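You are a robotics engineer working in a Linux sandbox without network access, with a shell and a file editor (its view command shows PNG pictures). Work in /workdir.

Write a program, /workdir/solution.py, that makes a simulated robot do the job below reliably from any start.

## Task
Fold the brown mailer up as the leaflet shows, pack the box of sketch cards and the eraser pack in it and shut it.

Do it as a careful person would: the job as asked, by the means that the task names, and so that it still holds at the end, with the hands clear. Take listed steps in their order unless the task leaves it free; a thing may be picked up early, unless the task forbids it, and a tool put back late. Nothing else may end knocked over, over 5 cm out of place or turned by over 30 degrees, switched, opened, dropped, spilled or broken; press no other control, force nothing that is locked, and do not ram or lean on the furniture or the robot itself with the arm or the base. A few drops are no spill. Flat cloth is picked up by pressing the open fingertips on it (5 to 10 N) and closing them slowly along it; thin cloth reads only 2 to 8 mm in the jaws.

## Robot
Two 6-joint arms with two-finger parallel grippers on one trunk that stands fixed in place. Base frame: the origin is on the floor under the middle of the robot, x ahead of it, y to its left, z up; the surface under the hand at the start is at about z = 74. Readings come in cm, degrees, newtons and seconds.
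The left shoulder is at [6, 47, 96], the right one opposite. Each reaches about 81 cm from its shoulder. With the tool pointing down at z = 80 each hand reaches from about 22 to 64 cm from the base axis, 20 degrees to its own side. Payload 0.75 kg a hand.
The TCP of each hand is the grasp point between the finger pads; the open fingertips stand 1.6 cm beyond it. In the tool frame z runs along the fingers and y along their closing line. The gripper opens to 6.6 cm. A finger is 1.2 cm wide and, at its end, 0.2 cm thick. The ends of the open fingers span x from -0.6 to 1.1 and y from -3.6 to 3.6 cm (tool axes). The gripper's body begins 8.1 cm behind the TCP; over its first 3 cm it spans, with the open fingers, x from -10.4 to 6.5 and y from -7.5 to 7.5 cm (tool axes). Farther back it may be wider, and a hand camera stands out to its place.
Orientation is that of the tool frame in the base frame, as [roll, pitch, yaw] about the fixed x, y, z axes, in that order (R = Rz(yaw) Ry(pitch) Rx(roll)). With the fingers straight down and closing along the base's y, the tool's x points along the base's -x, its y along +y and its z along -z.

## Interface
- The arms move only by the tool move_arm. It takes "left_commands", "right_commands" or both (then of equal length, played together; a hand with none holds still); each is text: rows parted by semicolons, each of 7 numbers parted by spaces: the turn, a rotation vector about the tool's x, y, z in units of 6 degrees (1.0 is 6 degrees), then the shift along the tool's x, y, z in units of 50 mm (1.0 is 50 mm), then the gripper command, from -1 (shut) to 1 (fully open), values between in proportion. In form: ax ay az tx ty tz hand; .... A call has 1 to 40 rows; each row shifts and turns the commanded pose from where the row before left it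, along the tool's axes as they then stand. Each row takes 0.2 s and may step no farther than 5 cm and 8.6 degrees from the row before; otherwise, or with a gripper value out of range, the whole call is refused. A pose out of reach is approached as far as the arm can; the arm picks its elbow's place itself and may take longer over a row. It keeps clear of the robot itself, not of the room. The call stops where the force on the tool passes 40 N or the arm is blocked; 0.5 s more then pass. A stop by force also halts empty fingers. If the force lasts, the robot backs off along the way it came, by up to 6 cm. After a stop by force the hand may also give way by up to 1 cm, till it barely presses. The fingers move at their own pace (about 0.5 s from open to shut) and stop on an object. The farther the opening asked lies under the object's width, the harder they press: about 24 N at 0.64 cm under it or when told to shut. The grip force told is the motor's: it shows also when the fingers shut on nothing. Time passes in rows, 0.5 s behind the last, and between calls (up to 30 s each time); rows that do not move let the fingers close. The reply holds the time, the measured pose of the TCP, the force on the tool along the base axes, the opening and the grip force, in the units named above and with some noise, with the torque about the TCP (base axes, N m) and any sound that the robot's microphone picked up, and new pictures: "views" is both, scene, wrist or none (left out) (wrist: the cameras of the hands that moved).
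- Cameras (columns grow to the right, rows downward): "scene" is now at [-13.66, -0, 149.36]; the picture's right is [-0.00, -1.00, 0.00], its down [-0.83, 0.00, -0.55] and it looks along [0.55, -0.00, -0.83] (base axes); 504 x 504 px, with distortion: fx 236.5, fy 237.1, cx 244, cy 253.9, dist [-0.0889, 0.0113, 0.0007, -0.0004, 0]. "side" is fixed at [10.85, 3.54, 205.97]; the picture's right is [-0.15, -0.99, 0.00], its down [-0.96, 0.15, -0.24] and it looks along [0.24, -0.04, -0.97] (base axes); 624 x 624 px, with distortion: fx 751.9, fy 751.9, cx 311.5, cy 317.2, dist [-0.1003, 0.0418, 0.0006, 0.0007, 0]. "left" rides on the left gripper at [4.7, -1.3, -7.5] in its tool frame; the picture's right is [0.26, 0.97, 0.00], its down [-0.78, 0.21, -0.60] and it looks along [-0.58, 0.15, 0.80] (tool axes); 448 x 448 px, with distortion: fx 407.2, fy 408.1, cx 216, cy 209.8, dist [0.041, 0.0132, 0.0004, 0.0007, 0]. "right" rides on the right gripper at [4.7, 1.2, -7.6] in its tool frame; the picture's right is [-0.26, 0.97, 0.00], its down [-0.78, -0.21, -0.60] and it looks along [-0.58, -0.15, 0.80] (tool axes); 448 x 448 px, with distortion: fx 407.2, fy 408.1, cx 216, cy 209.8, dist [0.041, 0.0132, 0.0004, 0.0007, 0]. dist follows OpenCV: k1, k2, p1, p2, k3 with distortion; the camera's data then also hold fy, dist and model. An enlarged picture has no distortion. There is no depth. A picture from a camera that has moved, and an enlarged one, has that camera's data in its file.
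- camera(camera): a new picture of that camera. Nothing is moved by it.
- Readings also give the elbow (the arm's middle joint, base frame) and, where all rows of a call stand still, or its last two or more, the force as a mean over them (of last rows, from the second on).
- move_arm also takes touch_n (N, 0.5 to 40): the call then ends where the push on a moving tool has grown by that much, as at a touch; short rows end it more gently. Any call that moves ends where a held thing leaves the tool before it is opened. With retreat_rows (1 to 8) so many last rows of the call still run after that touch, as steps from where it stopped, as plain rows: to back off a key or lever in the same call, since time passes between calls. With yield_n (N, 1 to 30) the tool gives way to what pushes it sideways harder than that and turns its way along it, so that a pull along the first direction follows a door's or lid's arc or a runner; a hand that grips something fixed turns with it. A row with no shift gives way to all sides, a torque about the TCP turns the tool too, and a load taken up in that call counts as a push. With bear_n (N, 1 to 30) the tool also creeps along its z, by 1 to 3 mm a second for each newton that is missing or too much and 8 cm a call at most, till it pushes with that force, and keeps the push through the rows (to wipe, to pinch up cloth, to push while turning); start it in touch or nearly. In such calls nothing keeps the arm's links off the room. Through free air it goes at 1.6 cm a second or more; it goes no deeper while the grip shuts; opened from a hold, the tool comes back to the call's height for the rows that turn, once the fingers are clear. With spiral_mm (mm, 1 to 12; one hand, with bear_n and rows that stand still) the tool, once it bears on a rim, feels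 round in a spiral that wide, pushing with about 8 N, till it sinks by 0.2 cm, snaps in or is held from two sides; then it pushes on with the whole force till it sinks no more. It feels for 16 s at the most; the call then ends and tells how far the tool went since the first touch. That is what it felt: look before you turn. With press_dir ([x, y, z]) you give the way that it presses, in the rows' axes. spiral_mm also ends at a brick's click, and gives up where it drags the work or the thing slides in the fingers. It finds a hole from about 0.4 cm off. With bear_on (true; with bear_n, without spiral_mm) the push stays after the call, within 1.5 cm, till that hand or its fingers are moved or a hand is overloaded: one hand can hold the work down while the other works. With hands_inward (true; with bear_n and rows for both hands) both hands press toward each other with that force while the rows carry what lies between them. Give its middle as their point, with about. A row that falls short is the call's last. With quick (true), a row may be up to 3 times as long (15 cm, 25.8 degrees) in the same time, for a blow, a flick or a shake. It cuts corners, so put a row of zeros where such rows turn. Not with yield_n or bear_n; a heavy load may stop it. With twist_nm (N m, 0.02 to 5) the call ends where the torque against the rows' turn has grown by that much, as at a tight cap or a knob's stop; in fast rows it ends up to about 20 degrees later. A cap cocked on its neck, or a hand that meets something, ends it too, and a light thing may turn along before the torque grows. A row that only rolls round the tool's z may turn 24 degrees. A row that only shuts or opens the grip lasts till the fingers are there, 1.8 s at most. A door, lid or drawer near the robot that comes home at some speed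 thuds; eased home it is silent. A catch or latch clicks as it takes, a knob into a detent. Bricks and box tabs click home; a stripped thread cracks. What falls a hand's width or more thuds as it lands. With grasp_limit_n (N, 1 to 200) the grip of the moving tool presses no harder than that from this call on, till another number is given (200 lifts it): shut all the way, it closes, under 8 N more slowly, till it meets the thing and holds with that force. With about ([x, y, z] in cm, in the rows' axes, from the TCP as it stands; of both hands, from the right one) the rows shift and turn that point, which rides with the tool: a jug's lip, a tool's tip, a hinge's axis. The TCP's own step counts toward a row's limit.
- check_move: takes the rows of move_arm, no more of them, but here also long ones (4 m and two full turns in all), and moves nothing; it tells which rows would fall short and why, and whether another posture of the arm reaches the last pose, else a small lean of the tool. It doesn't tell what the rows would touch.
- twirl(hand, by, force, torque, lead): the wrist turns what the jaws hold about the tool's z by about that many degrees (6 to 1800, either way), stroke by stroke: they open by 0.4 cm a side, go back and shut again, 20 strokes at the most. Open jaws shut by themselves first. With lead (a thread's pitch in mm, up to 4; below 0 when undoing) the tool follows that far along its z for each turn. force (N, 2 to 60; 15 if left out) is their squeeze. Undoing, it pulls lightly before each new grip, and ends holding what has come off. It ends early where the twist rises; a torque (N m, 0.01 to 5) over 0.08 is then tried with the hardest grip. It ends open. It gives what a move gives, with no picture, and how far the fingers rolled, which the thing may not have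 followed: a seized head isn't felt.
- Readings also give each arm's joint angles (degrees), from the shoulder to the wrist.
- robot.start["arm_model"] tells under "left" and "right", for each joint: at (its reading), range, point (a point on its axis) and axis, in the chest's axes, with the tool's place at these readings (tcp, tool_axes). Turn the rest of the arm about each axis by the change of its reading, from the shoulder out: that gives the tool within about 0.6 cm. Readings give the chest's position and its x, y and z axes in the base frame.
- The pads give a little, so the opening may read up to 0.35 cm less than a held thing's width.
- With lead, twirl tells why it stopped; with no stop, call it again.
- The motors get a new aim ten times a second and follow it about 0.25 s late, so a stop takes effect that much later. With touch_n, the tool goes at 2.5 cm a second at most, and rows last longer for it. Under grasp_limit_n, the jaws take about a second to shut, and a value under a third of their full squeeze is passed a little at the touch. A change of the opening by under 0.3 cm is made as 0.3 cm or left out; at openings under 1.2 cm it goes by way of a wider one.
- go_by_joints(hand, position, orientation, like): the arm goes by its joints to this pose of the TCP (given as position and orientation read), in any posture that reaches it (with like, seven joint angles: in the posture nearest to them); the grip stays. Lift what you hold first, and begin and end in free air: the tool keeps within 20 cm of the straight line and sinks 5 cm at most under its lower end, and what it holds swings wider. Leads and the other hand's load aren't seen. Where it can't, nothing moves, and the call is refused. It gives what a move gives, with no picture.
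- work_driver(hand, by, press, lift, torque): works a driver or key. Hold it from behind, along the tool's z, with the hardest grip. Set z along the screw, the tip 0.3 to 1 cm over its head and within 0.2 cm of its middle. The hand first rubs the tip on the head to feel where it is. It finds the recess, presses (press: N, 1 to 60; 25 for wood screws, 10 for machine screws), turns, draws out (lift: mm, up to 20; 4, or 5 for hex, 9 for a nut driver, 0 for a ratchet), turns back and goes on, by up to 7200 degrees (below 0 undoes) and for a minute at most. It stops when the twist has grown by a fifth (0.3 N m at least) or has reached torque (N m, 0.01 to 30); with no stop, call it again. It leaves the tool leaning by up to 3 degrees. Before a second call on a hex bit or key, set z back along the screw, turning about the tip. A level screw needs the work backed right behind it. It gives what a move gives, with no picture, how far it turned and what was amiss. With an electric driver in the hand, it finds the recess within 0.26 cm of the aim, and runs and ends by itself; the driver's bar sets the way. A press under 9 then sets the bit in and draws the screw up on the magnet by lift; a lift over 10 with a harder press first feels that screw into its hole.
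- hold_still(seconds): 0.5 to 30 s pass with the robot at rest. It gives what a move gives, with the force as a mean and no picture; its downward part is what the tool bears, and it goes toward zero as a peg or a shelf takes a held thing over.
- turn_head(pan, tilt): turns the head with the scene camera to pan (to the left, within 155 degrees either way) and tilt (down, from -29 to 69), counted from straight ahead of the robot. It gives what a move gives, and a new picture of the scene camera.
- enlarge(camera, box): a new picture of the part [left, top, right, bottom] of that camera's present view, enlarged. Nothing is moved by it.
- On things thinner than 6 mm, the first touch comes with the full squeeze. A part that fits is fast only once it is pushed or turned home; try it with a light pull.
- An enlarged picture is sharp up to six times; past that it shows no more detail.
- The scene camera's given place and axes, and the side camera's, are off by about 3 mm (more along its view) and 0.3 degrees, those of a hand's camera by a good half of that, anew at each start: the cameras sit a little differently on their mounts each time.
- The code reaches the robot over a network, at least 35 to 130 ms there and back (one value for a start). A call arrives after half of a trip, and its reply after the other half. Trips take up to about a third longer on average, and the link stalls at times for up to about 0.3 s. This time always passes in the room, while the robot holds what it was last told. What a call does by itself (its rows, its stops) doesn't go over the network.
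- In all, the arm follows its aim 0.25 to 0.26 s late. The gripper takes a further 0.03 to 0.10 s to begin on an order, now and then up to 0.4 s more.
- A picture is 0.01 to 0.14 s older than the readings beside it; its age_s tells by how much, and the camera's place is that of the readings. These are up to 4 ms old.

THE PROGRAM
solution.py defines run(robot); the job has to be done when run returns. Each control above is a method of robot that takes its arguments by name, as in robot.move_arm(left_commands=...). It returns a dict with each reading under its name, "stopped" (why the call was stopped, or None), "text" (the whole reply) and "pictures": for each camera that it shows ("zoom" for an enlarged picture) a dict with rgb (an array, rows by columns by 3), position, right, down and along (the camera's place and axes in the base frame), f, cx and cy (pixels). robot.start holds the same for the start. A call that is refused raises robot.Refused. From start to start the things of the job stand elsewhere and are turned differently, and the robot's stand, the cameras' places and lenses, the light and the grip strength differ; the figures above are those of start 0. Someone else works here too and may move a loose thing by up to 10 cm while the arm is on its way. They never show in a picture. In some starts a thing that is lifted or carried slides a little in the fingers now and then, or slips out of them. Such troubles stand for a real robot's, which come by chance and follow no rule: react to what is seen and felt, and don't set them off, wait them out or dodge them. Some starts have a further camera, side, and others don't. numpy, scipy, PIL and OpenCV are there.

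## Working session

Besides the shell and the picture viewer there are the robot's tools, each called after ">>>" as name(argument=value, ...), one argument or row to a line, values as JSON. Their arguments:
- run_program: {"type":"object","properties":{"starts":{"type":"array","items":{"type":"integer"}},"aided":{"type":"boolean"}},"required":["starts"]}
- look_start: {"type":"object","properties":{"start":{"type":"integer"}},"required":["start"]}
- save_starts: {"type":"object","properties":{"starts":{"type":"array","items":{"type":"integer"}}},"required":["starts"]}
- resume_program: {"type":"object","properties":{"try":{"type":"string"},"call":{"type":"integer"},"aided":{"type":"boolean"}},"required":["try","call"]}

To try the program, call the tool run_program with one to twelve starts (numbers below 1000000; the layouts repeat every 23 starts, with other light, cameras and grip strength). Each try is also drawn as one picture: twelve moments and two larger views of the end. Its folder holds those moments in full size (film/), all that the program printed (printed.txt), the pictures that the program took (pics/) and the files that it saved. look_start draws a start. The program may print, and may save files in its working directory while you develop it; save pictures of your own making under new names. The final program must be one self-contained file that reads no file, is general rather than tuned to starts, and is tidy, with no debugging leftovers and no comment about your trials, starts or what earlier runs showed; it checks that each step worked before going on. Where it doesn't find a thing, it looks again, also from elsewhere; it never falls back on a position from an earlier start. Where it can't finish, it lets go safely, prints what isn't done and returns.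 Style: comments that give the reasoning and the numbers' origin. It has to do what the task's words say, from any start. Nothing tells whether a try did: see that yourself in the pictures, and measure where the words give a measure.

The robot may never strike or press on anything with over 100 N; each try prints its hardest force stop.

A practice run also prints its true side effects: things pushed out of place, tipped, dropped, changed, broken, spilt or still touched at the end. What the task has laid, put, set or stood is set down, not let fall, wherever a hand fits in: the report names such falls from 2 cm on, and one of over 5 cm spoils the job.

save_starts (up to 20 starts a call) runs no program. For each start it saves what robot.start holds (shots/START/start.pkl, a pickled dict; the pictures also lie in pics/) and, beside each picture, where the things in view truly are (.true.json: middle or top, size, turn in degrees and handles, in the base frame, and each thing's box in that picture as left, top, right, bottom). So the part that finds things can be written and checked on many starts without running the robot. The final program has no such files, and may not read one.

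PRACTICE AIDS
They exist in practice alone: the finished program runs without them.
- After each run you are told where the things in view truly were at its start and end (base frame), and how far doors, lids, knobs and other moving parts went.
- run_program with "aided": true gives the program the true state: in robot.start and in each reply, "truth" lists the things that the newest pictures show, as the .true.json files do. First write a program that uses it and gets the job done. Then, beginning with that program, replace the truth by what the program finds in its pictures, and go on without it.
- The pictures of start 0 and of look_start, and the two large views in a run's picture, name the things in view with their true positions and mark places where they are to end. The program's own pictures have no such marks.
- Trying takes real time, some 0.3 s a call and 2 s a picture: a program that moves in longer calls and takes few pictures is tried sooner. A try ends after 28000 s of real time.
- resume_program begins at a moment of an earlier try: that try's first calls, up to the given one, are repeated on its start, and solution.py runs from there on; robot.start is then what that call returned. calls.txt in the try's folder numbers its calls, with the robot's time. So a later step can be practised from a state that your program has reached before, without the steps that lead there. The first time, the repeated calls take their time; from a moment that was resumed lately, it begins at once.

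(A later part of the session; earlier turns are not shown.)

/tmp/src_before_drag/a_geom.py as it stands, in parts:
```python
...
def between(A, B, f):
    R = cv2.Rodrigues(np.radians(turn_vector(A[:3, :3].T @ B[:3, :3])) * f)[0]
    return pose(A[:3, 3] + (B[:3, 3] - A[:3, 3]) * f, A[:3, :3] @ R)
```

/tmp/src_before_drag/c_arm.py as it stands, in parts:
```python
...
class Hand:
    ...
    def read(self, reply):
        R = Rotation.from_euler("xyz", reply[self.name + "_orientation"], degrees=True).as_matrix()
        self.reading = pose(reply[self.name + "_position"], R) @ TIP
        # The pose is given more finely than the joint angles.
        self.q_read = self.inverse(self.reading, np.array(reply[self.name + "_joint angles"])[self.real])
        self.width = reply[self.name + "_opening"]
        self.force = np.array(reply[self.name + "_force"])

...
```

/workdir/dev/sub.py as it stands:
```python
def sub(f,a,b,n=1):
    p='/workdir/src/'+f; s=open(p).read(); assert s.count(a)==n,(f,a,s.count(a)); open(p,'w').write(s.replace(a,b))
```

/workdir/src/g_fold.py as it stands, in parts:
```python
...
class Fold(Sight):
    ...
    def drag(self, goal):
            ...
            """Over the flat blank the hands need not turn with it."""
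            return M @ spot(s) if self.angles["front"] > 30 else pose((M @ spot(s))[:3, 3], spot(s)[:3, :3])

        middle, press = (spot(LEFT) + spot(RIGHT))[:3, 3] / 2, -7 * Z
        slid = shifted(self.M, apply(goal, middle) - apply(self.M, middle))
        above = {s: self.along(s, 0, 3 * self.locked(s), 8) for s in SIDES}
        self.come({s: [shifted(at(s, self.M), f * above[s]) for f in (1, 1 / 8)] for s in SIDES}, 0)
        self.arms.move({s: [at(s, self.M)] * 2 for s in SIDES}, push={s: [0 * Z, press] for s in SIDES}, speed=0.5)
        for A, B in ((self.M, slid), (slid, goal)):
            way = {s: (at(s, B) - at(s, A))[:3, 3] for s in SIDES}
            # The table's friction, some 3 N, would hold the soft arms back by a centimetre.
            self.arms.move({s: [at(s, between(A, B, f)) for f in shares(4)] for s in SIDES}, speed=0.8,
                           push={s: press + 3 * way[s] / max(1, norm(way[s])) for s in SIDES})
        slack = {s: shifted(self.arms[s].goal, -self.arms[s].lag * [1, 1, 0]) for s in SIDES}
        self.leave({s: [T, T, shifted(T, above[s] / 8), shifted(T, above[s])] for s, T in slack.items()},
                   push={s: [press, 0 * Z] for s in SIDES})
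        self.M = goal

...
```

```bash
cd /workdir; python3 - <<'EOF'
exec(open('dev/sub.py').read())
sub('g_fold.py','''        for A, B in ((self.M, slid), (slid, goal)):
''','''        for A, B in ((self.M, slid), (slid, between(slid, goal, 1.2))):     # the fingertips slip by a fifth of a turn
''')
EOF
dev/final.sh; cat src/a_geom.py src/b_model.py
```

```text
2120 solution.py
"""Fold the brown mailer as its leaflet shows, pack the sketch cards and the eraser pack, and shut it.

The program keeps a model of the mailer: its pose on the table and the angle of each crease. Every
motion is worked out from that model, and after every step the model is fitted to a new picture; a
step is repeated till the picture shows it done. The arms and cameras are first calibrated on the
flat blank. Heights, leans and grips of the hands are chosen so that the hand's body, its cameras and
its wrist clear the table and the other panels, within the ranges of the joints.
"""

import contextlib
import re
from functools import partial

import cv2
import numpy as np
from scipy.optimize import least_squares
from scipy.spatial.transform import Rotation

LEFT, RIGHT = 1, -1                     # a side is the sign of y (or v) on it
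SIDES = (LEFT, RIGHT)
NAME = {LEFT: "left", RIGHT: "right"}
X, Y, Z = np.eye(3)
TABLE = 74.0                            # height of the table top
PLATE_X, PLATE_TOP = 18.3, 82.2         # the front edge of the robot's own plate, which the arms stand on


class Trouble(Exception):
    """A step did not work; the text says what is not done."""


# ---------------------------------------------------------------------------
# Geometry (cm and degrees; poses are 4 x 4 matrices)
# ---------------------------------------------------------------------------

def sin(a):
    return np.sin(np.radians(a))


def cos(a):
    return np.cos(np.radians(a))


def norm(v):
    return float(np.linalg.norm(v))


def unit(v):
    return np.asarray(v, float) / norm(v)


def turn(axis, degrees):
    return cv2.Rodrigues(unit(axis) * np.radians(degrees))[0]


def turn_vector(R):
    """The rotation vector of R, in degrees."""
    return np.degrees(Rotation.from_matrix(R).as_rotvec())


def pose(p, R=np.eye(3)):
    T = np.eye(4)
    T[:3, :3], T[:3, 3] = R, p
    return T


def inv(T):
    return pose(-T[:3, :3].T @ T[:3, 3], T[:3, :3].T)


def apply(T, points):
    return np.asarray(points, float) @ T[:3, :3].T + T[:3, 3]


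def about(point, R):
    """The motion that turns by R about a point."""
    return pose(point - R @ np.asarray(point, float), R)


def nudge(x, centre=np.zeros(3)):
    """A shift x[:3] with a turn by the rotation vector x[3:6] about centre."""
    R = cv2.Rodrigues(np.radians(np.asarray(x[3:6], float)))[0]
    return pose(x[:3] + centre - R @ centre, R)


def flat_pose(x, y, z, yaw):
    return pose([x, y, z], turn(Z, yaw))


def yaw_of(T):
    return float(np.degrees(np.arctan2(T[1, 0], T[0, 0])))


def shares(count):
    """The ends of count equal parts of the way from 0 to 1."""
    return (np.arange(count) + 1) / count


def between(A, B, f):
    R = cv2.Rodrigues(np.radians(turn_vector(A[:3, :3].T @ B[:3, :3])) * f)[0]
    return pose(A[:3, 3] + (B[:3, 3] - A[:3, 3]) * f, A[:3, :3] @ R)


# ---------------------------------------------------------------------------
# The mailer. Its frame lies on the table under the middle of the floor:
# u from the front wall to the lid, v to the left, w up. The outline was
# measured in an enlarged picture of the flat blank, to about 0.3 mm.
# ---------------------------------------------------------------------------

CARD = 0.25             # thickness of the board
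HALF_U = 5.9            # middle of the floor to the front and back creases
HALF_V = 9.3            # middle of the floor to the side creases
EAR_V = 9.0             # the ears' creases
WING_V = 8.27           # the lid wings' creases
TUCK_U = 22.65          # the tuck flap's crease
RIM_TOP = 5.6           # height of a finished side wall


class Panel:
    def __init__(self, parent, hinge, axis, outline):
        self.parent = parent
        self.hinge = np.array([*hinge, CARD / 2])
        self.axis = np.array(axis, float)       # positive angles fold the panel in
        self.outline = np.array(outline, float)


def make_panels():
    """Panels by name, each after its parent; those of one side as (name, side)."""
    def both_v(half):
        return half + [(u, -v) for u, v in half[::-1]]

    def both_u(half):
        return half + [(-u, v) for u, v in half[::-1]]

    panels = {
        "floor": Panel(None, (0, 0), Z, both_v([(-HALF_U, HALF_V), (HALF_U, HALF_V)])),
        "front": Panel("floor", (-HALF_U, 0), Y, both_v(
            [(-5.9, 9.0), (-11.2, 9.0), (-11.2, 1.1), (-10.65, 0.95), (-10.25, 0.55), (-10.1, 0.01)])),
        "back": Panel("floor", (HALF_U, 0), -Y, both_v([(5.9, 9.0), (11.2, 9.0)])),
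        "lid": Panel("back", (11.2, 0), -Y, both_v([(11.2, 8.27), (22.65, 8.27)])),
        "tuck": Panel("lid", (22.65, 0), -Y, both_v(
            [(22.65, 7.73), (25.14, 7.73), (25.95, 7.56), (26.67, 7.1), (27.15, 6.4), (27.33, 5.52)])),
    }
    ear = [(6.2, 9.0), (6.2, 14.02), (6.57, 14.42), (9.4, 14.42), (10.8, 11.97), (11.0, 9.0)]
    for s in SIDES:
        for name, parent, crease, outline in (
                ("outer", "floor", HALF_V, both_u([(5.9, 9.3), (6.06, 9.9), (6.06, 14.65)])),
                ("rim", ("outer", s), 14.65, both_u([(5.62, 14.65), (5.62, 15.3)])),
                ("inner", ("rim", s), 15.3, both_u(
                    [(5.62, 15.3), (5.33, 20.35), (4.3, 20.35), (4.05, 20.66), (2.15, 20.66), (1.9, 20.35)])),
                ("front ear", "front", EAR_V, [(-u, v) for u, v in ear]),
                ("back ear", "back", EAR_V, ear),
                ("wing", "lid", WING_V,
                 [(11.45, 8.27), (11.58, 8.9), (11.97, 9.62), (12.64, 10.36), (13.7, 11.18), (14.9, 11.9),
                  (16.3, 12.56), (20.43, 12.56), (22.0, 8.27)])):
            panels[name, s] = Panel(parent, (0, s * crease), s * X, np.array(outline) * [1, s])
    return panels


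PANELS = make_panels()
SLOTS = [np.array([(1.87, 8.43), (4.3, 8.43), (4.3, 8.89), (1.87, 8.89)]) * [a, b]
         for a in (1, -1) for b in (1, -1)]


def panel_frames(angles):
    """For each panel, the motion from where it lies in the flat blank to where it is folded."""
    frames = {}
    for name, panel in PANELS.items():
        frames[name] = np.eye(4) if panel.parent is None else \
            frames[panel.parent] @ about(panel.hinge, turn(panel.axis, angles.get(name, 0.0)))
    return frames


def folded(name, angles, u, v, above=0.0):
    """Where a point of a panel lies when folded; above counts from the middle of the board."""
    return apply(panel_frames(angles)[name], [u, v, CARD / 2 + above])


def lift(outline, w):
    return np.c_[outline, np.full(len(outline), w)]
```

```bash
cd /workdir; cat src/d_vision.py src/d_w_fit.py
```

```text
# ---------------------------------------------------------------------------
# Pictures
# ---------------------------------------------------------------------------

class View:
    """A picture with its lens and the camera's given pose."""

    def __init__(self, picture):
        self.rgb = np.asarray(picture["rgb"])
        self.size = self.rgb.shape[0]
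        self.f = np.array([picture["f"], picture.get("fy", picture["f"])], float)
        self.centre = np.array([picture["cx"], picture["cy"]], float)
        self.dist = picture.get("dist")
        axes = np.array([picture["right"], picture["down"], picture["along"]], float).T
        self.given = pose(picture["position"], Rotation.from_matrix(axes).as_matrix())
        self.pose = self.given
        smooth = cv2.GaussianBlur(self.rgb.astype(np.float32), (0, 0), 1.0)
        total = smooth.sum(2) + 12
        self.bright = total / 3
        self.warm = (smooth[..., 0] - smooth[..., 1]) / total      # brown card high, green table low
        self.cool = (smooth[..., 2] - smooth[..., 1]) / total
        self.brown = self.warm - 0.8 * self.cool        # high for card alone: green, grey and white come out alike

    def pixels(self, Q):
        """Where points in the camera's frame show, by OpenCV's lens model."""
        p = Q[..., :2] / np.maximum(Q[..., 2:], 0.5)
        if self.dist is not None:
            k1, k2, p1, p2, k3 = self.dist
            x, y = p[..., 0], p[..., 1]
            r = np.minimum(x * x + y * y, 2.5)
            gain = 1 + r * (k1 + r * (k2 + r * k3))
            p = np.stack([x * gain + 2 * p1 * x * y + p2 * (r + 2 * x * x),
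                          y * gain + 2 * p2 * x * y + p1 * (r + 2 * y * y)], -1)
        return p * self.f + self.centre

    def project(self, points):
        return self.pixels(apply(inv(self.pose), points))

    def sixteenths(self, points, scale=1.0):
        """Pixels in the form that OpenCV draws with."""
        return np.round(np.clip((self.project(points) + 0.5) * scale - 0.5, -5e3, 5e3) * 16).astype(np.int32)

    def covered(self, outlines, scale=1.0):
        """A mask of the pixels that lie within some outlines in space."""
        drawn = np.zeros((round(self.size * scale),) * 2, np.uint8)
        for outline in outlines:
            cv2.fillPoly(drawn, [self.sixteenths(outline, scale)], 1, shift=4)
        return drawn > 0

    def borrowed(self, other, mask):
        """A mask of another enlarged view from the same place, as it lies in this one."""
        K, L = (np.array([[v.f[0], 0, v.centre[0]], [0, v.f[1], v.centre[1]], [0, 0, 1]]) for v in (self, other))
        H = K @ self.given[:3, :3].T @ other.given[:3, :3] @ np.linalg.inv(L)
        return cv2.warpPerspective(mask.astype(np.uint8), H, (self.size, self.size)) > 0


def sample(image, px):
    """The image's values at some pixels; NaN outside it."""
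    px = px.astype(np.float32)
    return cv2.remap(image, px[..., 0], px[..., 1], cv2.INTER_LINEAR,
                     borderMode=cv2.BORDER_CONSTANT, borderValue=(np.nan,) * 4)


def blank_rim():
    """Points along the flat blank's cut edges, with their outward normals."""
    scale, shift = 20, np.array([14, 22])
    mask = np.zeros((45 * scale, 45 * scale), np.uint8)
    outlines = [p.outline for p in PANELS.values()] + SLOTS
    for k, outline in enumerate(outlines):
        cv2.fillPoly(mask, [np.round((outline + shift) * scale * 16).astype(np.int32)], int(k < len(PANELS)), shift=4)

    def card(points):
        cell = np.round((points + shift) * scale).astype(int)
        return mask[cell[:, 1], cell[:, 0]] > 0

    points, normals = [], []
    for outline in outlines:
        for a, b in zip(outline, np.roll(outline, -1, 0)):
            count = int(norm(b - a) / 0.35)
            if count < 2:
                continue
            along = a + (b - a) * ((np.arange(count) + 0.5) / count)[:, None]
            for n in unit([b[1] - a[1], a[0] - b[0]]) * np.array([[1], [-1]]):
                cut = card(along - 0.15 * n) & ~card(along + 0.15 * n) & ~card(along + 0.3 * n)
                points += list(along[cut])
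                normals += [n] * int(cut.sum())
    return lift(np.array(points), CARD), lift(np.array(normals), 0)


RIM_POINTS, RIM_NORMALS = blank_rim()


def warmth_levels(view):
    """The warmth of the table and of the card, as the two clusters of the well lit pixels."""
    values = view.warm[view.bright > 0.5 * np.percentile(view.bright, 70)][::7]
    low, high = np.percentile(values, [3, 97])
    for _ in range(8):
        middle = (low + high) / 2
        low, high = np.median(values[values <= middle]), np.median(values[values > middle])
    return float(low), float(high)


# How things differ from the table in warmth and coolness, as read off pictures of them.
GREY = (0.075, 0.035)       # all that is grey or white: the robot, the leaflet, the box of cards
BLUE = (-0.12, 0.155)       # the eraser pack


class Palette:
    """The colours of table and card in one camera, from a view of the flat blank; each camera has its own cast."""

    def __init__(self, view):
        lit = view.bright > 0.5 * np.percentile(view.bright, 70)
        table, card = (lit & (np.abs(view.warm - level) < 0.02) for level in warmth_levels(view))
        self.warm, self.cool, self.bright, self.brown = (
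            float(np.median(image[table])) for image in (view.warm, view.cool, view.bright, view.brown))
        self.card_brown = float(np.median(view.brown[card])) - self.brown

    def card(self, view):
        """1 where the view shows card (or wood), -1 where not."""
        return np.clip(5 * ((view.brown - self.brown) / self.card_brown - 0.6), -1, 1)

    def tinted(self, view, tint=(0.0, 0.0), within=0.04):
        """The same for a colour that differs from the table's by tint in warmth and coolness."""
        off = np.hypot(view.warm - self.warm - tint[0], view.cool - self.cool - tint[1])
        return np.clip(3 * (1 - off / within), -1, 1)

    def clear(self, view):
        """Where no part of the robot, which is grey or nearly black, hides the work."""
        light = view.bright / self.bright
        robot = (light < 0.85) & (self.tinted(view, GREY, 0.05) > 0)
        robot |= (light < 0.45) & (self.tinted(view, GREY, 0.09) > 0)       # in the dark, colours are less sure
        robot = cv2.morphologyEx((robot & (self.card(view) < 0)).astype(np.uint8), cv2.MORPH_OPEN, np.ones((7, 7)))
        return cv2.dilate(robot, np.ones((7, 7))) == 0


def match_rim(view, C, reach, levels):
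    """Seek the blank's edges within reach pixels of where the pose C (blank in camera) shows them.

    Returns the points on the blank, where they are seen, and the edge's normal there.
    """
    low, high = levels
    P = RIM_POINTS.copy()
    P[((inv(C)[:3, 3] - P) * RIM_NORMALS).sum(1) > 0, 2] = 0       # a cut face that shows ends at the table
    Q = apply(C, P)
    px = view.pixels(Q)
    along = view.pixels(apply(C, P + 0.05 * np.cross(Z, RIM_NORMALS))) - px
    n = along[:, ::-1] * [1, -1] / (np.linalg.norm(along, axis=1)[:, None] + 1e-9)
    n *= np.sign((n * (view.pixels(apply(C, P + 0.05 * RIM_NORMALS)) - px)).sum(1))[:, None]
    shown = (Q[:, 2] > 3) & (px > 3).all(1) & (px < view.size - 3).all(1)
    P, px, n = P[shown], px[shown], n[shown]
    if not len(P):
        return P, px, n
    steps = np.arange(-reach - 2, reach + 2.1, 0.5)
    line = px[:, None] + steps[None, :, None] * n[:, None]
    warm, bright = sample(view.warm, line), sample(view.bright, line)
    middle, dark = (low + high) / 2, 0.3 * np.percentile(view.bright, 70)
    edge = (warm[:, :-8] > middle) & (warm[:, 8:] < middle) & (warm[:, :-8] - warm[:, 8:] > 0.35 * (high - low)) \
        & (np.minimum(bright[:, :-8], bright[:, 8:]) > dark)
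    slope = np.nan_to_num(warm[:, 2:-6] - warm[:, 6:-2]) * edge
    peak = (slope > 0.8 * slope.max(1, keepdims=True)) \
        & (np.abs(np.arange(slope.shape[1]) - slope.argmax(1)[:, None]) < 5)
    offset = (slope * peak * steps[4:-4]).sum(1) / ((slope * peak).sum(1) + 1e-9)
    found = slope.max(1) > 0
    return P[found], (px + offset[:, None] * n)[found], n[found]


def blank_edges(view, M, slide):
    """The edge points of the flat blank in a view, as match_rim gives them, from a guess M of its pose.

    The guess may be slide pixels off: its outline is first slid over the picture, then fitted ever closer.
    """
    C = inv(view.pose) @ M
    levels = low, high = warmth_levels(view)
    seen = np.clip((view.warm - (low + high) / 2) / (high - low) * 3, -1, 1) \
        * (view.bright > 0.4 * np.percentile(view.bright, 70))
    drawn = np.full((view.size + 2 * slide,) * 2, -1, np.float32)
    for panel in PANELS.values():
        Q = apply(C, lift(panel.outline, CARD))
        if Q[:, 2].min() > 2:
            cv2.fillPoly(drawn, [np.round(np.clip(view.pixels(Q), -5e3, 5e3) + slide).astype(np.int32)], 1)
    score = cv2.matchTemplate(drawn, seen.astype(np.float32), cv2.TM_CCORR)
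    dy, dx = np.degrees((np.array(np.unravel_index(score.argmax(), score.shape)) - slide) / view.f[0])
    C = nudge([0, 0, 0, dy, -dx, 0]) @ C
    for reach in (25, 18, 12, 8, 5, 4, 3):
        P, px, n = match_rim(view, C, reach, levels)
        if len(P) < 30:
            return P[:0], px[:0], n[:0]
        Q = apply(C, P)
        fit = least_squares(lambda x: ((view.pixels(apply(nudge(x, Q.mean(0)), Q)) - px) * n).sum(1), np.zeros(6),
                            loss="cauchy", f_scale=max(0.5, reach / 5), x_scale=[1, 1, 1, 3, 3, 3], max_nfev=20)
        C = nudge(fit.x, Q.mean(0)) @ C
    good = np.abs(fit.fun) < 1.5
    return P[good], px[good], n[good]


GRID = 0.4          # cell size of maps of the table
GRID_X, GRID_Y = np.meshgrid(np.arange(-10, 105, GRID), np.arange(-75, 75, GRID), indexing="ij")


def from_above(view, image, z=TABLE):
    """An image of the view as a map of the plane at height z."""
    return np.nan_to_num(sample(image.astype(np.float32), view.project(np.dstack([GRID_X, GRID_Y, 0 * GRID_X + z]))))


def seek(seen, outlines, yaws):
    """Try a flat shape at every place of a map, and at some turns; a band of 2 cm round it must not show its colour.

    Returns the best pose and its score, which is 1 where all agrees.
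    """
    half, best = int(np.linalg.norm(np.vstack(outlines), axis=1).max() / GRID) + 6, (None, -np.inf)
    for yaw in yaws:
        drawn = np.zeros((2 * half + 1,) * 2, np.float32)
        for outline in outlines:
            px = (outline @ turn(Z, yaw)[:2, :2].T / GRID + half)[:, ::-1]
            cv2.fillPoly(drawn, [np.round(px).astype(np.int32)], 1)
        score = cv2.matchTemplate(seen, (2 * drawn - cv2.dilate(drawn, np.ones((11, 11)))) / drawn.sum(), cv2.TM_CCORR)
        cell = tuple(np.add(np.unravel_index(score.argmax(), score.shape), half))
        if score.max() > best[1]:
            best = flat_pose(GRID_X[cell], GRID_Y[cell], TABLE, yaw), float(score.max())
    return best


# ---------------------------------------------------------------------------
# Fitting the half folded mailer, and the things to be packed, to a picture
# ---------------------------------------------------------------------------

NAMES = list(PANELS)
CREASES = NAMES[1:]
OUTLINES = [(k, PANELS[name].outline) for k, name in enumerate(NAMES)]
CHART_SCALE, CHART_SHIFT = 20, np.array([14, 23])


def chart_of_blank():
    """A map of the flat blank that holds each panel's number, and -1 beside them."""
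    chart = np.full((46 * CHART_SCALE,) * 2, -1, np.int16)
    for k, outline in OUTLINES + [(-1, slot) for slot in SLOTS]:
        cv2.fillPoly(chart, [np.round((outline + CHART_SHIFT) * CHART_SCALE * 16).astype(np.int32)], k, shift=4)
    return chart


CHART = chart_of_blank()


def owner(points):
    """The number of the panel that each point of the flat blank belongs to."""
    cell = np.clip((points[..., :2] + CHART_SHIFT) * CHART_SCALE + 0.5, 0, len(CHART) - 1).astype(int)
    return CHART[cell[..., 1], cell[..., 0]]


def mailer_lines():
    """Short pieces of the cut edges (on both faces) and of the creases.

    Each has its panel, its middle, its span, and the normals of the two faces that meet in it.
    """
    pieces = []
    for k, outline in OUTLINES + [(0, slot) for slot in SLOTS]:
        corners = lift(outline, CARD / 2)
        for a, b in zip(corners, np.roll(corners, -1, 0)):
            count = int(np.ceil(norm(b - a) / 0.8))
            for p in a + (b - a) * ((np.arange(count) + 0.5) / count)[:, None]:
                out = np.cross(unit(b - a), Z)
                out = out if owner(p - 0.1 * out) == k else -out
                beyond = owner(p + 0.1 * out)
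                if beyond >= 0 and NAMES[beyond] == PANELS[NAMES[k]].parent:
                    pieces.append((k, p, (b - a) / count, Z, -Z, True))
                elif beyond < 0 or PANELS[NAMES[beyond]].parent != NAMES[k]:
                    pieces += [(k, p + face * CARD / 2, (b - a) / count, face, out, False) for face in (Z, -Z)]
    return [np.array(column) for column in zip(*pieces)]


LINE_PANEL, LINE_MIDDLE, LINE_SPAN, LINE_FACE, LINE_OUT, LINE_IS_CREASE = mailer_lines()


def frames_of(M, angles):
    return M @ np.array(list(panel_frames(angles).values()))


def outlines_of(frames):
    return [apply(frames[k], lift(outline, CARD / 2)) for k, outline in OUTLINES]


def hidden(frames, eye, points):
    """Whether a panel lies between the eye and each point."""
    R, t = frames[:, :3, :3], frames[:, None, :3, 3]
    start, way = (points - t) @ R, (eye - points) @ R
    share = (CARD / 2 - start[..., 2]) / (way[..., 2] + 1e-9)
    met = owner(start + share[..., None] * way) == np.arange(len(frames))[:, None]
    return (met & (share * np.linalg.norm(eye - points, axis=1) > 0.3)).any(0)


class Evidence:
    """What a view says about a shape: where it has edges of each direction, and where the shape's colour.

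    Scores count the cm of edge and the square cm of area that agree with the picture, less those that do not.
    """
    TURNS = 12

    def __init__(self, view, colour, known, point):
        self.view, self.eye, self.known = view, view.pose[:3, 3], known
        self.scale = view.f[0] / apply(inv(view.pose), point)[2]        # pixels to a cm
        self.colour = cv2.resize((colour * known).astype(np.float32), None, fx=0.5, fy=0.5,
                                 interpolation=cv2.INTER_AREA)
        slopes = [[cv2.Sobel(image, cv2.CV_32F, *way) / 8 for way in ((1, 0), (0, 1))]
                  for image in (np.log(view.bright + 10), 3 * view.brown)]
        self.sharp = []
        for a in np.arange(self.TURNS) * 180 / self.TURNS:
            across = np.sqrt(sum((gx * sin(a) - gy * cos(a)) ** 2 for gx, gy in slopes))
            across = np.maximum(0, across - 0.8 * cv2.GaussianBlur(across, (0, 0), 4))     # drops soft shadows
            # An edge counts up to 0.8, and a line drawn where there is none costs 0.2.
            self.sharp.append(((across / (across + 0.04) - 0.2) * known).astype(np.float32))
        self.soften(1.5)

    def soften(self, pixels):
        self.edges = np.array([cv2.GaussianBlur(image, (0, 0), pixels).ravel() for image in self.sharp])

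    def lines(self, ends):
        """The lines are drawn into one image, so that an edge counts once however many of them lie on it."""
        px = self.view.sixteenths(ends)
        turns = np.round(np.arctan2(*(px[:, 1] - px[:, 0]).T[::-1]) / np.pi * self.TURNS) % self.TURNS
        drawn = np.zeros((self.view.size,) * 2, np.uint8)
        for k in np.unique(turns):
            cv2.polylines(drawn, px[turns == k], False, int(k) + 1, 2, shift=4)
        at = np.flatnonzero(drawn > 0)
        return float(self.edges[drawn.ravel()[at] - 1, at].sum()) / self.scale / 2

    def area(self, outlines):
        return float(self.colour[self.view.covered(outlines, 0.5)].sum()) * 4 / self.scale ** 2


def climb(score, x, strides, rounds):
    """Change one number at a time for as long as the score rises; each round halves the strides."""
    x = np.array(x, float)
    best = score(x)
    for share in 0.5 ** np.arange(rounds):
        for _ in range(6):
            before = best
            for stride in np.diag(strides) * share:
                for way in (stride, -stride):
                    reached = best
                    for _ in range(12):
                        tried = score(x + way)
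                        if tried <= best:
                            break
                        x, best = x + way, tried
                    if best > reached:
                        break
            if best < before + 0.3:
                break
    return x, best


def moved(M, x):
    """The pose M, slid by x[0] and x[1] along its own axes and turned by x[2]."""
    return M @ flat_pose(x[0], x[1], 0, x[2])


def mailer_score(evidence, M, angles):
    """How well the lines of the model that face the camera, and its area, agree with the picture."""
    frames = frames_of(M, angles)
    R, t = frames[LINE_PANEL, :3, :3], frames[LINE_PANEL, :3, 3]
    middles, spans = np.einsum("nij,nj->ni", R, LINE_MIDDLE) + t, np.einsum("nij,nj->ni", R, LINE_SPAN)
    sight = np.einsum("nij,ni->nj", R, evidence.eye - middles)
    bent = np.abs([angles.get(name, 0) for name in NAMES]) > 25       # a flatter crease hardly shows
    shown = (bent[LINE_PANEL] | ~LINE_IS_CREASE) & (((sight * LINE_FACE).sum(1) > 0) | ((sight * LINE_OUT).sum(1) > 0))
    shown[shown] = ~hidden(frames, evidence.eye, middles[shown])
    ends = np.stack([middles - spans / 2, middles + spans / 2], 1)[shown]
    return evidence.lines(ends) + 0.7 * evidence.area(outlines_of(frames))


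def fit_pose(evidence, M, angles):
    """The mailer's rough pose, with its creases as they are, and what the score has gained by it."""
    evidence.soften(2.5)
    x, best = climb(lambda x: mailer_score(evidence, moved(M, x), angles), np.zeros(3), [1, 1, 3], 3)
    return moved(M, x), best - mailer_score(evidence, M, angles)


def fit_mailer(evidence, M, expected, creases):
    """The mailer's pose and angles. The creases named may have any angle, the others have changed little."""
    def score(M, angles):
        """Where the picture cannot tell, as for a hidden panel, the expected angle wins."""
        doubts = [(0.06 if name in creases else 0.25) * min(abs(angles[name] - expected[name]), 25) for name in CREASES]
        return mailer_score(evidence, M, angles) - sum(doubts)

    def variants(angles, name, stride):
        """The narrow rim shows too little; it is taken to bend as much as the inner wall."""
        names = [name, ("rim", name[1])] if name[0] == "inner" else [name]
        return [{**angles, **dict.fromkeys(names, a)} for a in range(-32 if "ear" in name[0] else 0, 106, stride)]

    def refine(M, angles, names, stride):
        x, best = climb(lambda x: score(moved(M, x), {**angles, **dict(zip(names, x[3:]))}),
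                        [0, 0, 0] + [angles[name] for name in names],
                        stride * np.array([0.07, 0.07, 0.2] + [1] * len(names)), 2)
        return moved(M, x), {**angles, **dict(zip(names, x[3:]))}, best

    def scan(M, angles):
        """Try the first crease over its whole range, each time with the best angles for the others."""
        evidence.soften(1.5)
        states = variants(angles, creases[0], 5)
        for name in creases[1:]:
            states = [max(variants(state, name, 8), key=partial(score, M)) for state in states]
        states = sorted(states, key=partial(score, M))[-4:] + [angles]
        return max((refine(M, state, creases, 4) for state in states), key=lambda fit: fit[2])[:2]

    angles = expected
    for _ in range(3):
        M, before = fit_pose(evidence, M, angles)[0], angles
        if creases:
            M, angles = scan(M, angles)
        if max(abs(angles[name] - before[name]) for name in CREASES) < 12:
            break
    for blur, stride in ((1.5, 3), (0.6, 1)):
        evidence.soften(blur)
        M, angles, _ = refine(M, angles, [name for name in CREASES if name[0] != "rim"], stride)
    return M, angles


CORNERS = np.array([(a, b, c) for a in (-0.5, 0.5) for b in (-0.5, 0.5) for c in (0, 1)])
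# A box's four sides and its top, each wound round its outward normal.
FACES = np.array([(0, 1, 3, 2), (4, 6, 7, 5), (0, 4, 5, 1), (2, 3, 7, 6), (1, 5, 7, 3)])


def faces_of(A, size, eye):
    """The faces of a small box that are turned to the eye."""
    faces = apply(A, CORNERS * size)[FACES]
    return faces[(np.cross(faces[:, 1] - faces[:, 0], faces[:, 2] - faces[:, 1]) * (eye - faces[:, 0])).sum(1) > 0]


def fit_box(evidence, A, size):
    """A small box's pose on the plane that it lies on, from the guess A, and its score."""
    def score(x):
        faces = faces_of(moved(A, x), size, evidence.eye)
        ends = np.stack([faces, np.roll(faces, -1, 1)], 2).reshape(-1, 2, 3)
        return evidence.lines(ends) + evidence.area(faces)

    x = np.zeros(3)
    for blur, stride in ((3, 0.6), (1, 0.1)):
        evidence.soften(blur)
        x, best = climb(score, x, stride * np.array([1, 1, 12]), 3)
    return moved(A, x), best
```

```bash
cd /workdir; cat src/f_sight.py src/i_lid.py
```

```text
# ---------------------------------------------------------------------------
# Looking at the room, the mailer and the things to be packed
# ---------------------------------------------------------------------------

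class Item:
    """A thing to be packed.

    side is the hand that takes it. tint and brightness, against the table's, tell it from the grey
    robot and the dark blue cup. waits is where it is set aside (x, y, yaw), clear of the hands' ways
    and handy for packing; goes is its place in the tray (u, v).
    """

    def __init__(self, name, size, side, tint, brightness, waits, goes):
        self.name, self.size, self.side = name, np.array(size), side
        self.tint, self.brightness = tint, brightness
        self.waits, self.goes = waits, goes
        self.pose, self.on_edge = None, False
        self.missed_at = None           # where a hand's camera last failed to see it

    def colour(self, view, palette):
        """1 where the view has the thing's tint, -1 where not."""
        return palette.tinted(view, self.tint, 0.62 * norm(self.tint))

    def shape(self, on_edge):
        return self.size[[0, 2, 1]] if on_edge else self.size


def make_items():
    """They lie side by side in the tray, a finger's room apart, leaving 2.5 cm for each wing and 2 for the flap."""
    return (Item("the box of sketch cards", (9.2, 5.6, 1.8), RIGHT, GREY, 1.05, (50, -38, -25), (1.0, -2.4)),
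            Item("the eraser pack", (5.6, 4.0, 1.8), LEFT, BLUE, 0.68, (27.5, 33, 80), (0.35, 3.4)))


# The creases that are fitted together; each group's first one carries the others.
GROUPS = ([[name] + [(name + " ear", s) for s in SIDES] for name in ("back", "front")]
          + [[("outer", s), ("inner", s)] for s in SIDES] + [["lid", "tuck"] + [("wing", s) for s in SIDES]])


class Sight(Setup):
    """Keeps the model true to the pictures."""

    def survey(self):
        """Measure where the table begins, and where the easel to the left and the leaflet behind the work stand."""
        view, palette = self.overview(), self.palettes[HEAD]
        blank = cv2.dilate(view.covered(outlines_of(frames_of(self.M, {}))).astype(np.uint8), np.ones((5, 5))) > 0
        wood = (palette.card(view) > 0) & ~blank
        # The easel and the leaflet's drawings are brown too, and are not to be taken for the mailer later.
        self.backdrop = view, cv2.dilate(wood.astype(np.uint8), np.ones((4, 4)))

        def least(values, where, out_of_the_way):
            return float(values[where].min()) if where.any() else out_of_the_way

        easel = cv2.morphologyEx(from_above(view, wood), cv2.MORPH_OPEN, np.ones((5, 5))) > 0.5
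        easel &= (GRID_X > 30) & (GRID_X < 57) & (GRID_Y > 15)
        self.easel_y = least(GRID_Y, easel, 70.0)
        self.easel_x = least(GRID_X, easel & (GRID_Y < self.easel_y + 8), 85.0)
        white = from_above(view, (palette.tinted(view, GREY) > 0) & (view.bright > 1.2 * palette.bright))
        white = (white * (GRID_Y < self.easel_y)).sum(1) * GRID > 20        # wider than the things to be packed
        self.leaflet_x = least(GRID_X[:, 0], white & (GRID_X[:, 0] > 55), 85.0)
        green = from_above(view, (palette.tinted(view) > 0) & (view.bright > 0.6 * palette.bright))
        self.table_x = least(GRID_X[:, 0], (green * (GRID_Y > 15)).sum(1) * GRID > 12, 0.0)

    def room(self, P):
        """How far the nearest of some points keeps from the easel, the things beside it and the leaflet.

        Each is taken as a box of its size, counted from the easel's near right corner.
        """
        x, y, z = (P - [self.easel_x, self.easel_y, TABLE]).T
        return min(np.maximum.reduce([-x, x - 13, -y, z - 4.5]).min(),          # the easel's foot
                   np.maximum.reduce([7.5 - x, x - 12, -y, z - 16.5]).min(),    # its board
                   np.maximum.reduce([-13 - x, 9 - y, z - 6.5]).min(),          # the cup before it
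                   np.maximum(22 - y, z - 7).min(),                             # what lies farther left
                   (self.leaflet_x + 0.3 * z - P[:, 0]).min())                  # the leaflet leans back

    def card_evidence(self, M, angles, margin=3.5):
        view, palette = self.zoom(np.vstack(outlines_of(frames_of(M, angles))), margin), self.palettes[HEAD]
        return Evidence(view, palette.card(view), palette.clear(view) & ~view.borrowed(*self.backdrop), M[:3, 3])

    def misfit(self, evidence, M, angles):
        """The area of card that shows beside the model, and of table that shows within it, by over 4 mm."""
        view, palette = evidence.view, self.palettes[HEAD]
        covered = view.covered(outlines_of(frames_of(M, angles))).astype(np.uint8)
        slack = np.ones((2 * round(0.4 * evidence.scale) + 1,) * 2)
        wrong = (cv2.dilate(covered, slack) == 0) & (palette.card(view) > 0) \
            | (cv2.erode(covered, slack) > 0) & (palette.tinted(view) > 0)
        return (wrong & evidence.known).sum() / evidence.scale ** 2

    def stand_aside(self, by):
        """Move the hands outward (or inward) from their parking places, as they may hide something."""
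        self.park()
        self.arms.move({s: shifted(self.parked(s), [2, s * by, 5]) for s in SIDES})

    def look(self, creases=()):
        """Measure the mailer's pose and angles anew.

        Where the model does not fit to within half an ear's area, look wider, doubt all creases,
        and at last look with the hands elsewhere.
        """
        M, angles = self.M, self.angles
        for aside in (0, 10):
            if aside:
                self.stand_aside(aside)
            for margin, groups in ((3.5, [creases]), (3.5, [creases]), (16, GROUPS), (3.5, GROUPS)):
                evidence, before = self.card_evidence(M, angles, margin), M
                for group in groups:
                    M, angles = fit_mailer(evidence, M, angles, group)
                if margin < 5 and norm(M[:3, 3] - before[:3, 3]) < 2.5 and self.misfit(evidence, M, angles) < 15:
                    self.M, self.angles = M, angles
                    return
        raise Trouble("the mailer is not in a shape that is recognised")

    def follow(self):
        """Measure the mailer's pose alone, in the midst of a step that may have shifted it by a centimetre or two."""
        self.M, _ = fit_mailer(self.card_evidence(self.M, self.angles), self.M, self.angles, ())

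    def expect_unmoved(self):
        """Someone may have moved the mailer while the hands were on their way, unless one of them holds it down."""
        if not any(hand.push.any() for hand in self.arms.hands.values()):
            M, gain = fit_pose(self.card_evidence(self.M, self.angles), self.M, self.angles)
            if gain > 10 and (norm(M[:3, 3] - self.M[:3, 3]) > 0.7 or abs(yaw_of(inv(self.M) @ M)) > 3.5):
                raise Trouble("the mailer has been moved")

    def in_tray(self, A):
        u, v, _ = (inv(self.M) @ A)[:3, 3]
        return self.angles["front"] > 60 and abs(u) < HALF_U and abs(v) < HALF_V

    def search_views(self, side):
        """Ever other views of the table, with their cameras: the head's, then a hand's, which sees behind the lid."""
        yield HEAD, self.overview()
        for aside in (10, -9):
            self.stand_aside(aside)
            yield HEAD, self.overview()
        for s in (side, -side):
            for x, y, spin in ((32, 27, 0), (42, 24, -60)):
                way = self.arms[s].swing(pose([x, s * y, TABLE + 30], aim(s, 5, 0, spin)))
                yield s, self.hand_view(s, self.arms.move({s: way}, free=True, views="wrist"))
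            self.park()

    def find(self, item):
        """Note where a thing lies: roughly by its colour in a map of the table, then finely by its edges."""
        for tries, (camera, view) in enumerate(self.search_views(item.side)):
            palette = self.palettes[camera]
            seen = (item.colour(view, palette) > 0) & (view.bright > item.brightness * palette.bright)
            seen = from_above(view, seen, TABLE + item.size[2])
            seen *= (GRID_X > PLATE_X + 3) & (GRID_X < self.leaflet_x - 1.5)
            seen *= (GRID_Y < self.easel_y - 1) | (GRID_X < self.easel_x)
            A, score = seek(seen, [(CORNERS * item.size)[FACES[-1], :2]], range(0, 180, 15))
            # In full view a thing scores 0.6 to 0.9. The tray's walls may hide half of it; a hand can make way.
            if score > (0.25 if tries or self.in_tray(A) else 0.55):
                break
        else:
            raise Trouble("%s was not found" % item.name)
        if camera == HEAD:
            view = self.zoom(A[:3, 3], 12)
        known = palette.clear(view)
        if self.in_tray(A):
            A = shifted(A, CARD * Z)
            known &= ~view.covered([outlines_of(frames_of(self.M, self.angles))[NAMES.index("front")]])
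        evidence = Evidence(view, item.colour(view, palette), known, A[:3, 3])
        fits = [(*fit_box(evidence, moved(A, [0, 0, yaw]), item.shape(on_edge)), on_edge)
                for on_edge in (False, True) for yaw in (0, 60, 120)]
        item.pose, _, item.on_edge = max(fits, key=lambda fit: fit[1] - 4 * fit[2])     # in doubt, it lies flat
        if tries:
            self.park()

    def close_look(self, item):
        """A thing's pose as the hand above it sees it: the open fingers clear the box of cards by only 5 mm."""
        view, palette = self.hand_view(item.side), self.palettes[item.side]
        evidence = Evidence(view, item.colour(view, palette), palette.clear(view), item.pose[:3, 3])
        A, score = fit_box(evidence, item.pose, item.shape(item.on_edge))
        if score > 0.4 * item.shape(item.on_edge)[:2].prod() and norm(A[:3, 3] - item.pose[:3, 3]) < 2 \
                and abs(yaw_of(inv(item.pose) @ A)) < 15:
            return A
        if item.missed_at is not None and norm(item.missed_at - item.pose[:3, 3]) < 0.7:
            return item.pose            # the scene camera has found it there again: a wall hides it from the hand
        item.missed_at = item.pose[:3, 3]
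        raise Trouble("%s is not where it was seen" % item.name)


# ---------------------------------------------------------------------------
# Shutting the lid. Wings and tuck flap are bent no more than needed, since it
# is their spring against the walls that keeps the lid down.
# ---------------------------------------------------------------------------

def leaning(back):
    """A left hand whose fingers close along u; it leans out, away from the hand that holds the box."""
    return turn(Y, back) @ aim(LEFT, np.interp(back, (-25, 0), (14, 24)), 0, -90)


class Lid(Pack):
    """Folds the tuck flap and the wings, and shuts the lid."""

    def bend_flap(self, side):
        """Pinch the tuck flap by its end and turn it in; from 118 degrees it springs back to half of that."""
        first, peak = self.angles["tuck"], 118

        @noted(self, lambda bend: {"tuck": bend})
        def at(bend):
            F = panel_frames({**self.angles, "tuck": bend})["tuck"]
            return self.M @ mirrored(side, F @ pose([TUCK_U + 2.5, 6.0, CARD / 2], edgewise(1, 35)))

        self.hold_rim(-side, -2, 8.95)
        self.come({side: [at(first) @ pose(-7 * Z), at(first) @ pose(-4 * Z)]}, 3.5)
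        self.arms.move({side: at(first)}, speed=1.2)
        self.pinch(side)
        self.arms.move({side: [at(b) for b in steps(first, peak) + steps(peak, 58)]}, speed=0.8)
        self.arms.move({}, grip={side: 3}, rest=1)
        self.leave({side: [at(58) @ pose(-7 * Z)]})
        self.unhold(-side)
        self.angles["tuck"] = 57

    def wings_in(self, goal):
        """Pinch both wings, turn them in and lower the lid by them, till the side walls keep them in.

        At a lid angle of 58 degrees the fingers are just above the walls; let go, the lid rises to about 30.
        """
        wing, lid, low = ("wing", LEFT), self.angles["lid"], 58
        bent = {s: self.angles["wing", s] for s in SIDES}

        @noted(self, lambda side, bend, lid: {("wing", side): bend, "lid": lid})
        def at(side, bend, lid):
            tip = folded(wing, {**self.angles, "lid": lid, wing: bend}, 18.7, WING_V + 3.0)
            F = panel_frames({**self.angles, "lid": lid, wing: min(bend, 85)})[wing]      # the hands must not meet
            return self.M @ mirrored(side, pose(tip, F[:3, :3] @ edgewise(-1, -53 - 0.25 * lid)))

        self.come({s: [at(s, bent[s], lid) @ pose(-7 * Z), at(s, bent[s], lid) @ pose(-4 * Z)] for s in SIDES}, 3.5)
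        self.arms.move({s: at(s, bent[s], lid) for s in SIDES}, speed=1.2)
        self.pinch(*SIDES)
        self.M = goal           # the wrists need room between the box and the robot
        self.arms.move({s: at(s, bent[s], 0) for s in SIDES}, speed=0.6)
        self.arms.move({s: [at(s, b, 0) for b in np.linspace(bent[s], 92, 11)] for s in SIDES}, speed=0.6)
        self.expect_card(*SIDES)
        lids = steps(0, low)
        # The lid's crease resists more the farther it is bent.
        loads = [-np.interp(a, (0, 20, 50), (0, 2, 4)) * self.along(LEFT, cos(a + 22), 0, sin(a + 22)) for a in lids]
        self.arms.move({s: [at(s, 92, a) for a in lids] for s in SIDES}, push={s: loads for s in SIDES}, speed=0.6)
        self.robot.hold_still(seconds=SET_TIME)
        self.arms.move({}, push={s: 0 * Z for s in SIDES})
        self.arms.move({}, grip={s: 1.6 for s in SIDES}, rest=1)
        out = {s: at(s, 92, low) @ pose(-3.5 * Z) for s in SIDES}
        self.leave({s: [out[s], shifted(out[s], self.along(s, 0, 6, 2))] for s in SIDES})
        self.angles.update({"lid": 30, "tuck": 48, **{("wing", s): 79 for s in SIDES}})

    def spots(self, lid, bend, radius):
        """Where the two fingers touch the outer faces of lid and flap."""
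        angles = {**self.angles, "lid": lid, "tuck": bend}
        return folded("lid", angles, TUCK_U - 3, 2, -CARD / 2), folded("tuck", angles, TUCK_U + radius, 2, -CARD / 2)

    def on_lid(self, side, lid, opening=5.5):
        """The hand with one finger on the lid and the other clear in front of the box."""
        T = pose(self.spots(lid, 90, 3)[0], leaning(np.interp(lid, (73, 80, 90), (-22, -15, -12))))
        return self.M @ mirrored(side, finger(T, opening, X))

    def tuck_in(self, side):
        """Take the corner between lid and flap in the fingers, steer the flap behind the front wall and press down.

        The flap's tip passes the wall's top at a lid angle of 67 degrees, and has to be bent by 101 then;
        a bend of 118 leaves the finger 1 cm to spare.
        """
        lid, bend, hand = self.angles["lid"], self.angles["tuck"], self.arms[side]
        level = max(52, lid)            # here the flap still swings clear of the wall
        trim = np.zeros(3)

        def gap(*state):
            return min(6.2, norm(np.subtract(*self.spots(*state))))

        @noted(self, lambda lid, bend, radius: {"lid": lid, "tuck": bend})
        def at(*state):
            A, B = self.spots(*state)
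            lean = min(np.interp(state[0], (30, 52), (-6, 4)), np.degrees(np.arctan2(B[2] - A[2], A[0] - B[0])))
            return shifted(self.M @ mirrored(side, finger(pose(B, leaning(lean)), gap(*state), -X)), trim)

        def go(states, inward, down):
            """The creases' resistance varies, so the hand's miss is made good in the next move."""
            self.arms.move({side: [at(*p) for p in states]}, grip={side: [gap(*p) for p in states]},
                           push={side: self.along(side, inward, 0, -down)}, speed=0.5)
            self.expect_at(side, within=2)
            trim[:] = np.clip(hand.lag, [0, 0, -0.3], [0.8, 0, 1.2])

        start = at(lid, bend, 1.2)
        self.come({side: [shifted(start, 3.5 * Z), shifted(start, 1.2 * Z)]}, gap(lid, bend, 1.2))
        self.arms.move({side: [start, start]}, push={side: [0 * Z, -3 * Z]}, speed=0.5)
        go([(a, bend + 25, 1.2) for a in steps(lid, level, 7)], 0, 3)       # the finger's push bends the flap on
        level = min(62, level + 7 * trim[2])        # a hand that is 1 cm low has the lid 7 degrees farther down
        self.angles.update({"lid": level, "tuck": bend + 18, **{("wing", s): 88 for s in SIDES}})
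        self.hold_rim(-side, -0.5, 9.15)        # only now is the lid low enough for the other hand
        self.follow()
        go([(level, bend + 22, 2.4), (level, bend + 22, 3.4)], 0, 2)
        go([(level, b, 3.4) for b in steps(bend + 22, 118, 8)], 1.8, 2)
        go([(a, 118, 3.4) for a in steps(level, 64, 5)], 1, 3.5)
        go([(a, 114, 3.4) for a in steps(64, 73, 4)], 0, 5.5)
        # The flap's finger rises before it opens, or it would catch on the front wall.
        self.arms.move({side: [shifted(self.on_lid(side, 73, opening), trim * Z) for opening in (3.8, 5.5)]},
                       grip={side: [3.8, 5.5]}, speed=0.5)
        self.press_lid(side, 73)
        self.unhold(-side)
        self.unhold(side)

    def press_lid(self, side, first):
        """Press the lid home from the angle first, and keep it there till its crease has set."""
        lids = steps(first, 90, 6)
        self.arms.move({side: [self.on_lid(side, a) for a in lids]}, speed=0.4, rest=2,
                       push={side: [-np.interp(a, (80, 90), (5, 9)) * Z for a in lids]})
        self.angles.update({"lid": 90, "tuck": 90})
        self.expect_at(side, within=1.3)
        self.robot.hold_still(seconds=SET_TIME)

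    def raise_lid(self, side):
        """The flap has come down outside the front wall: hook the shut fingers under its edge and lift the lid by it.

        The flap straightens under the load; the wings' friction keeps the lid where it is left.
        """
        top, R = 46, aim(side, 50, 0, 0)

        @noted(self, lambda lid, *more: {"lid": lid, "tuck": 10})
        def at(lid, v=5.5):
            """Leaning as they do, the fingers meet the flap's edge 2.5 cm above their tips."""
            u, _, w = folded("tuck", {**self.angles, "lid": lid, "tuck": 10}, TUCK_U + 2.4, 0)
            return self.place(side, u, v, w - 2.5, R)

        under = self.place(side, -HALF_U - 2, 5.5, 2.5, R)
        self.hold_rim(-side, -0.5, 9.15)
        self.come({side: [shifted(under, self.along(side, 0, 7, 9)), shifted(under, self.along(side, 0, 5, 1))]}, 0)
        self.arms.move({side: [under] + [at(a) for a in steps(max(80, self.angles["lid"]), top, 7)]}, speed=0.6)
        self.leave({side: [at(top + 12, 10), at(top + 12, 13)]}, speed=1.5)
        self.unhold(-side)
        self.angles.update({"lid": top + 4, "tuck": 45})

    def press_again(self, side):
        """The flap is in, but the lid stands proud."""
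        start = self.on_lid(side, self.angles["lid"])
        self.come({side: [shifted(start, 5 * Z), shifted(start, 1.2 * Z)]}, 5.5)
        self.press_lid(side, self.angles["lid"])
        self.unhold(side)
```

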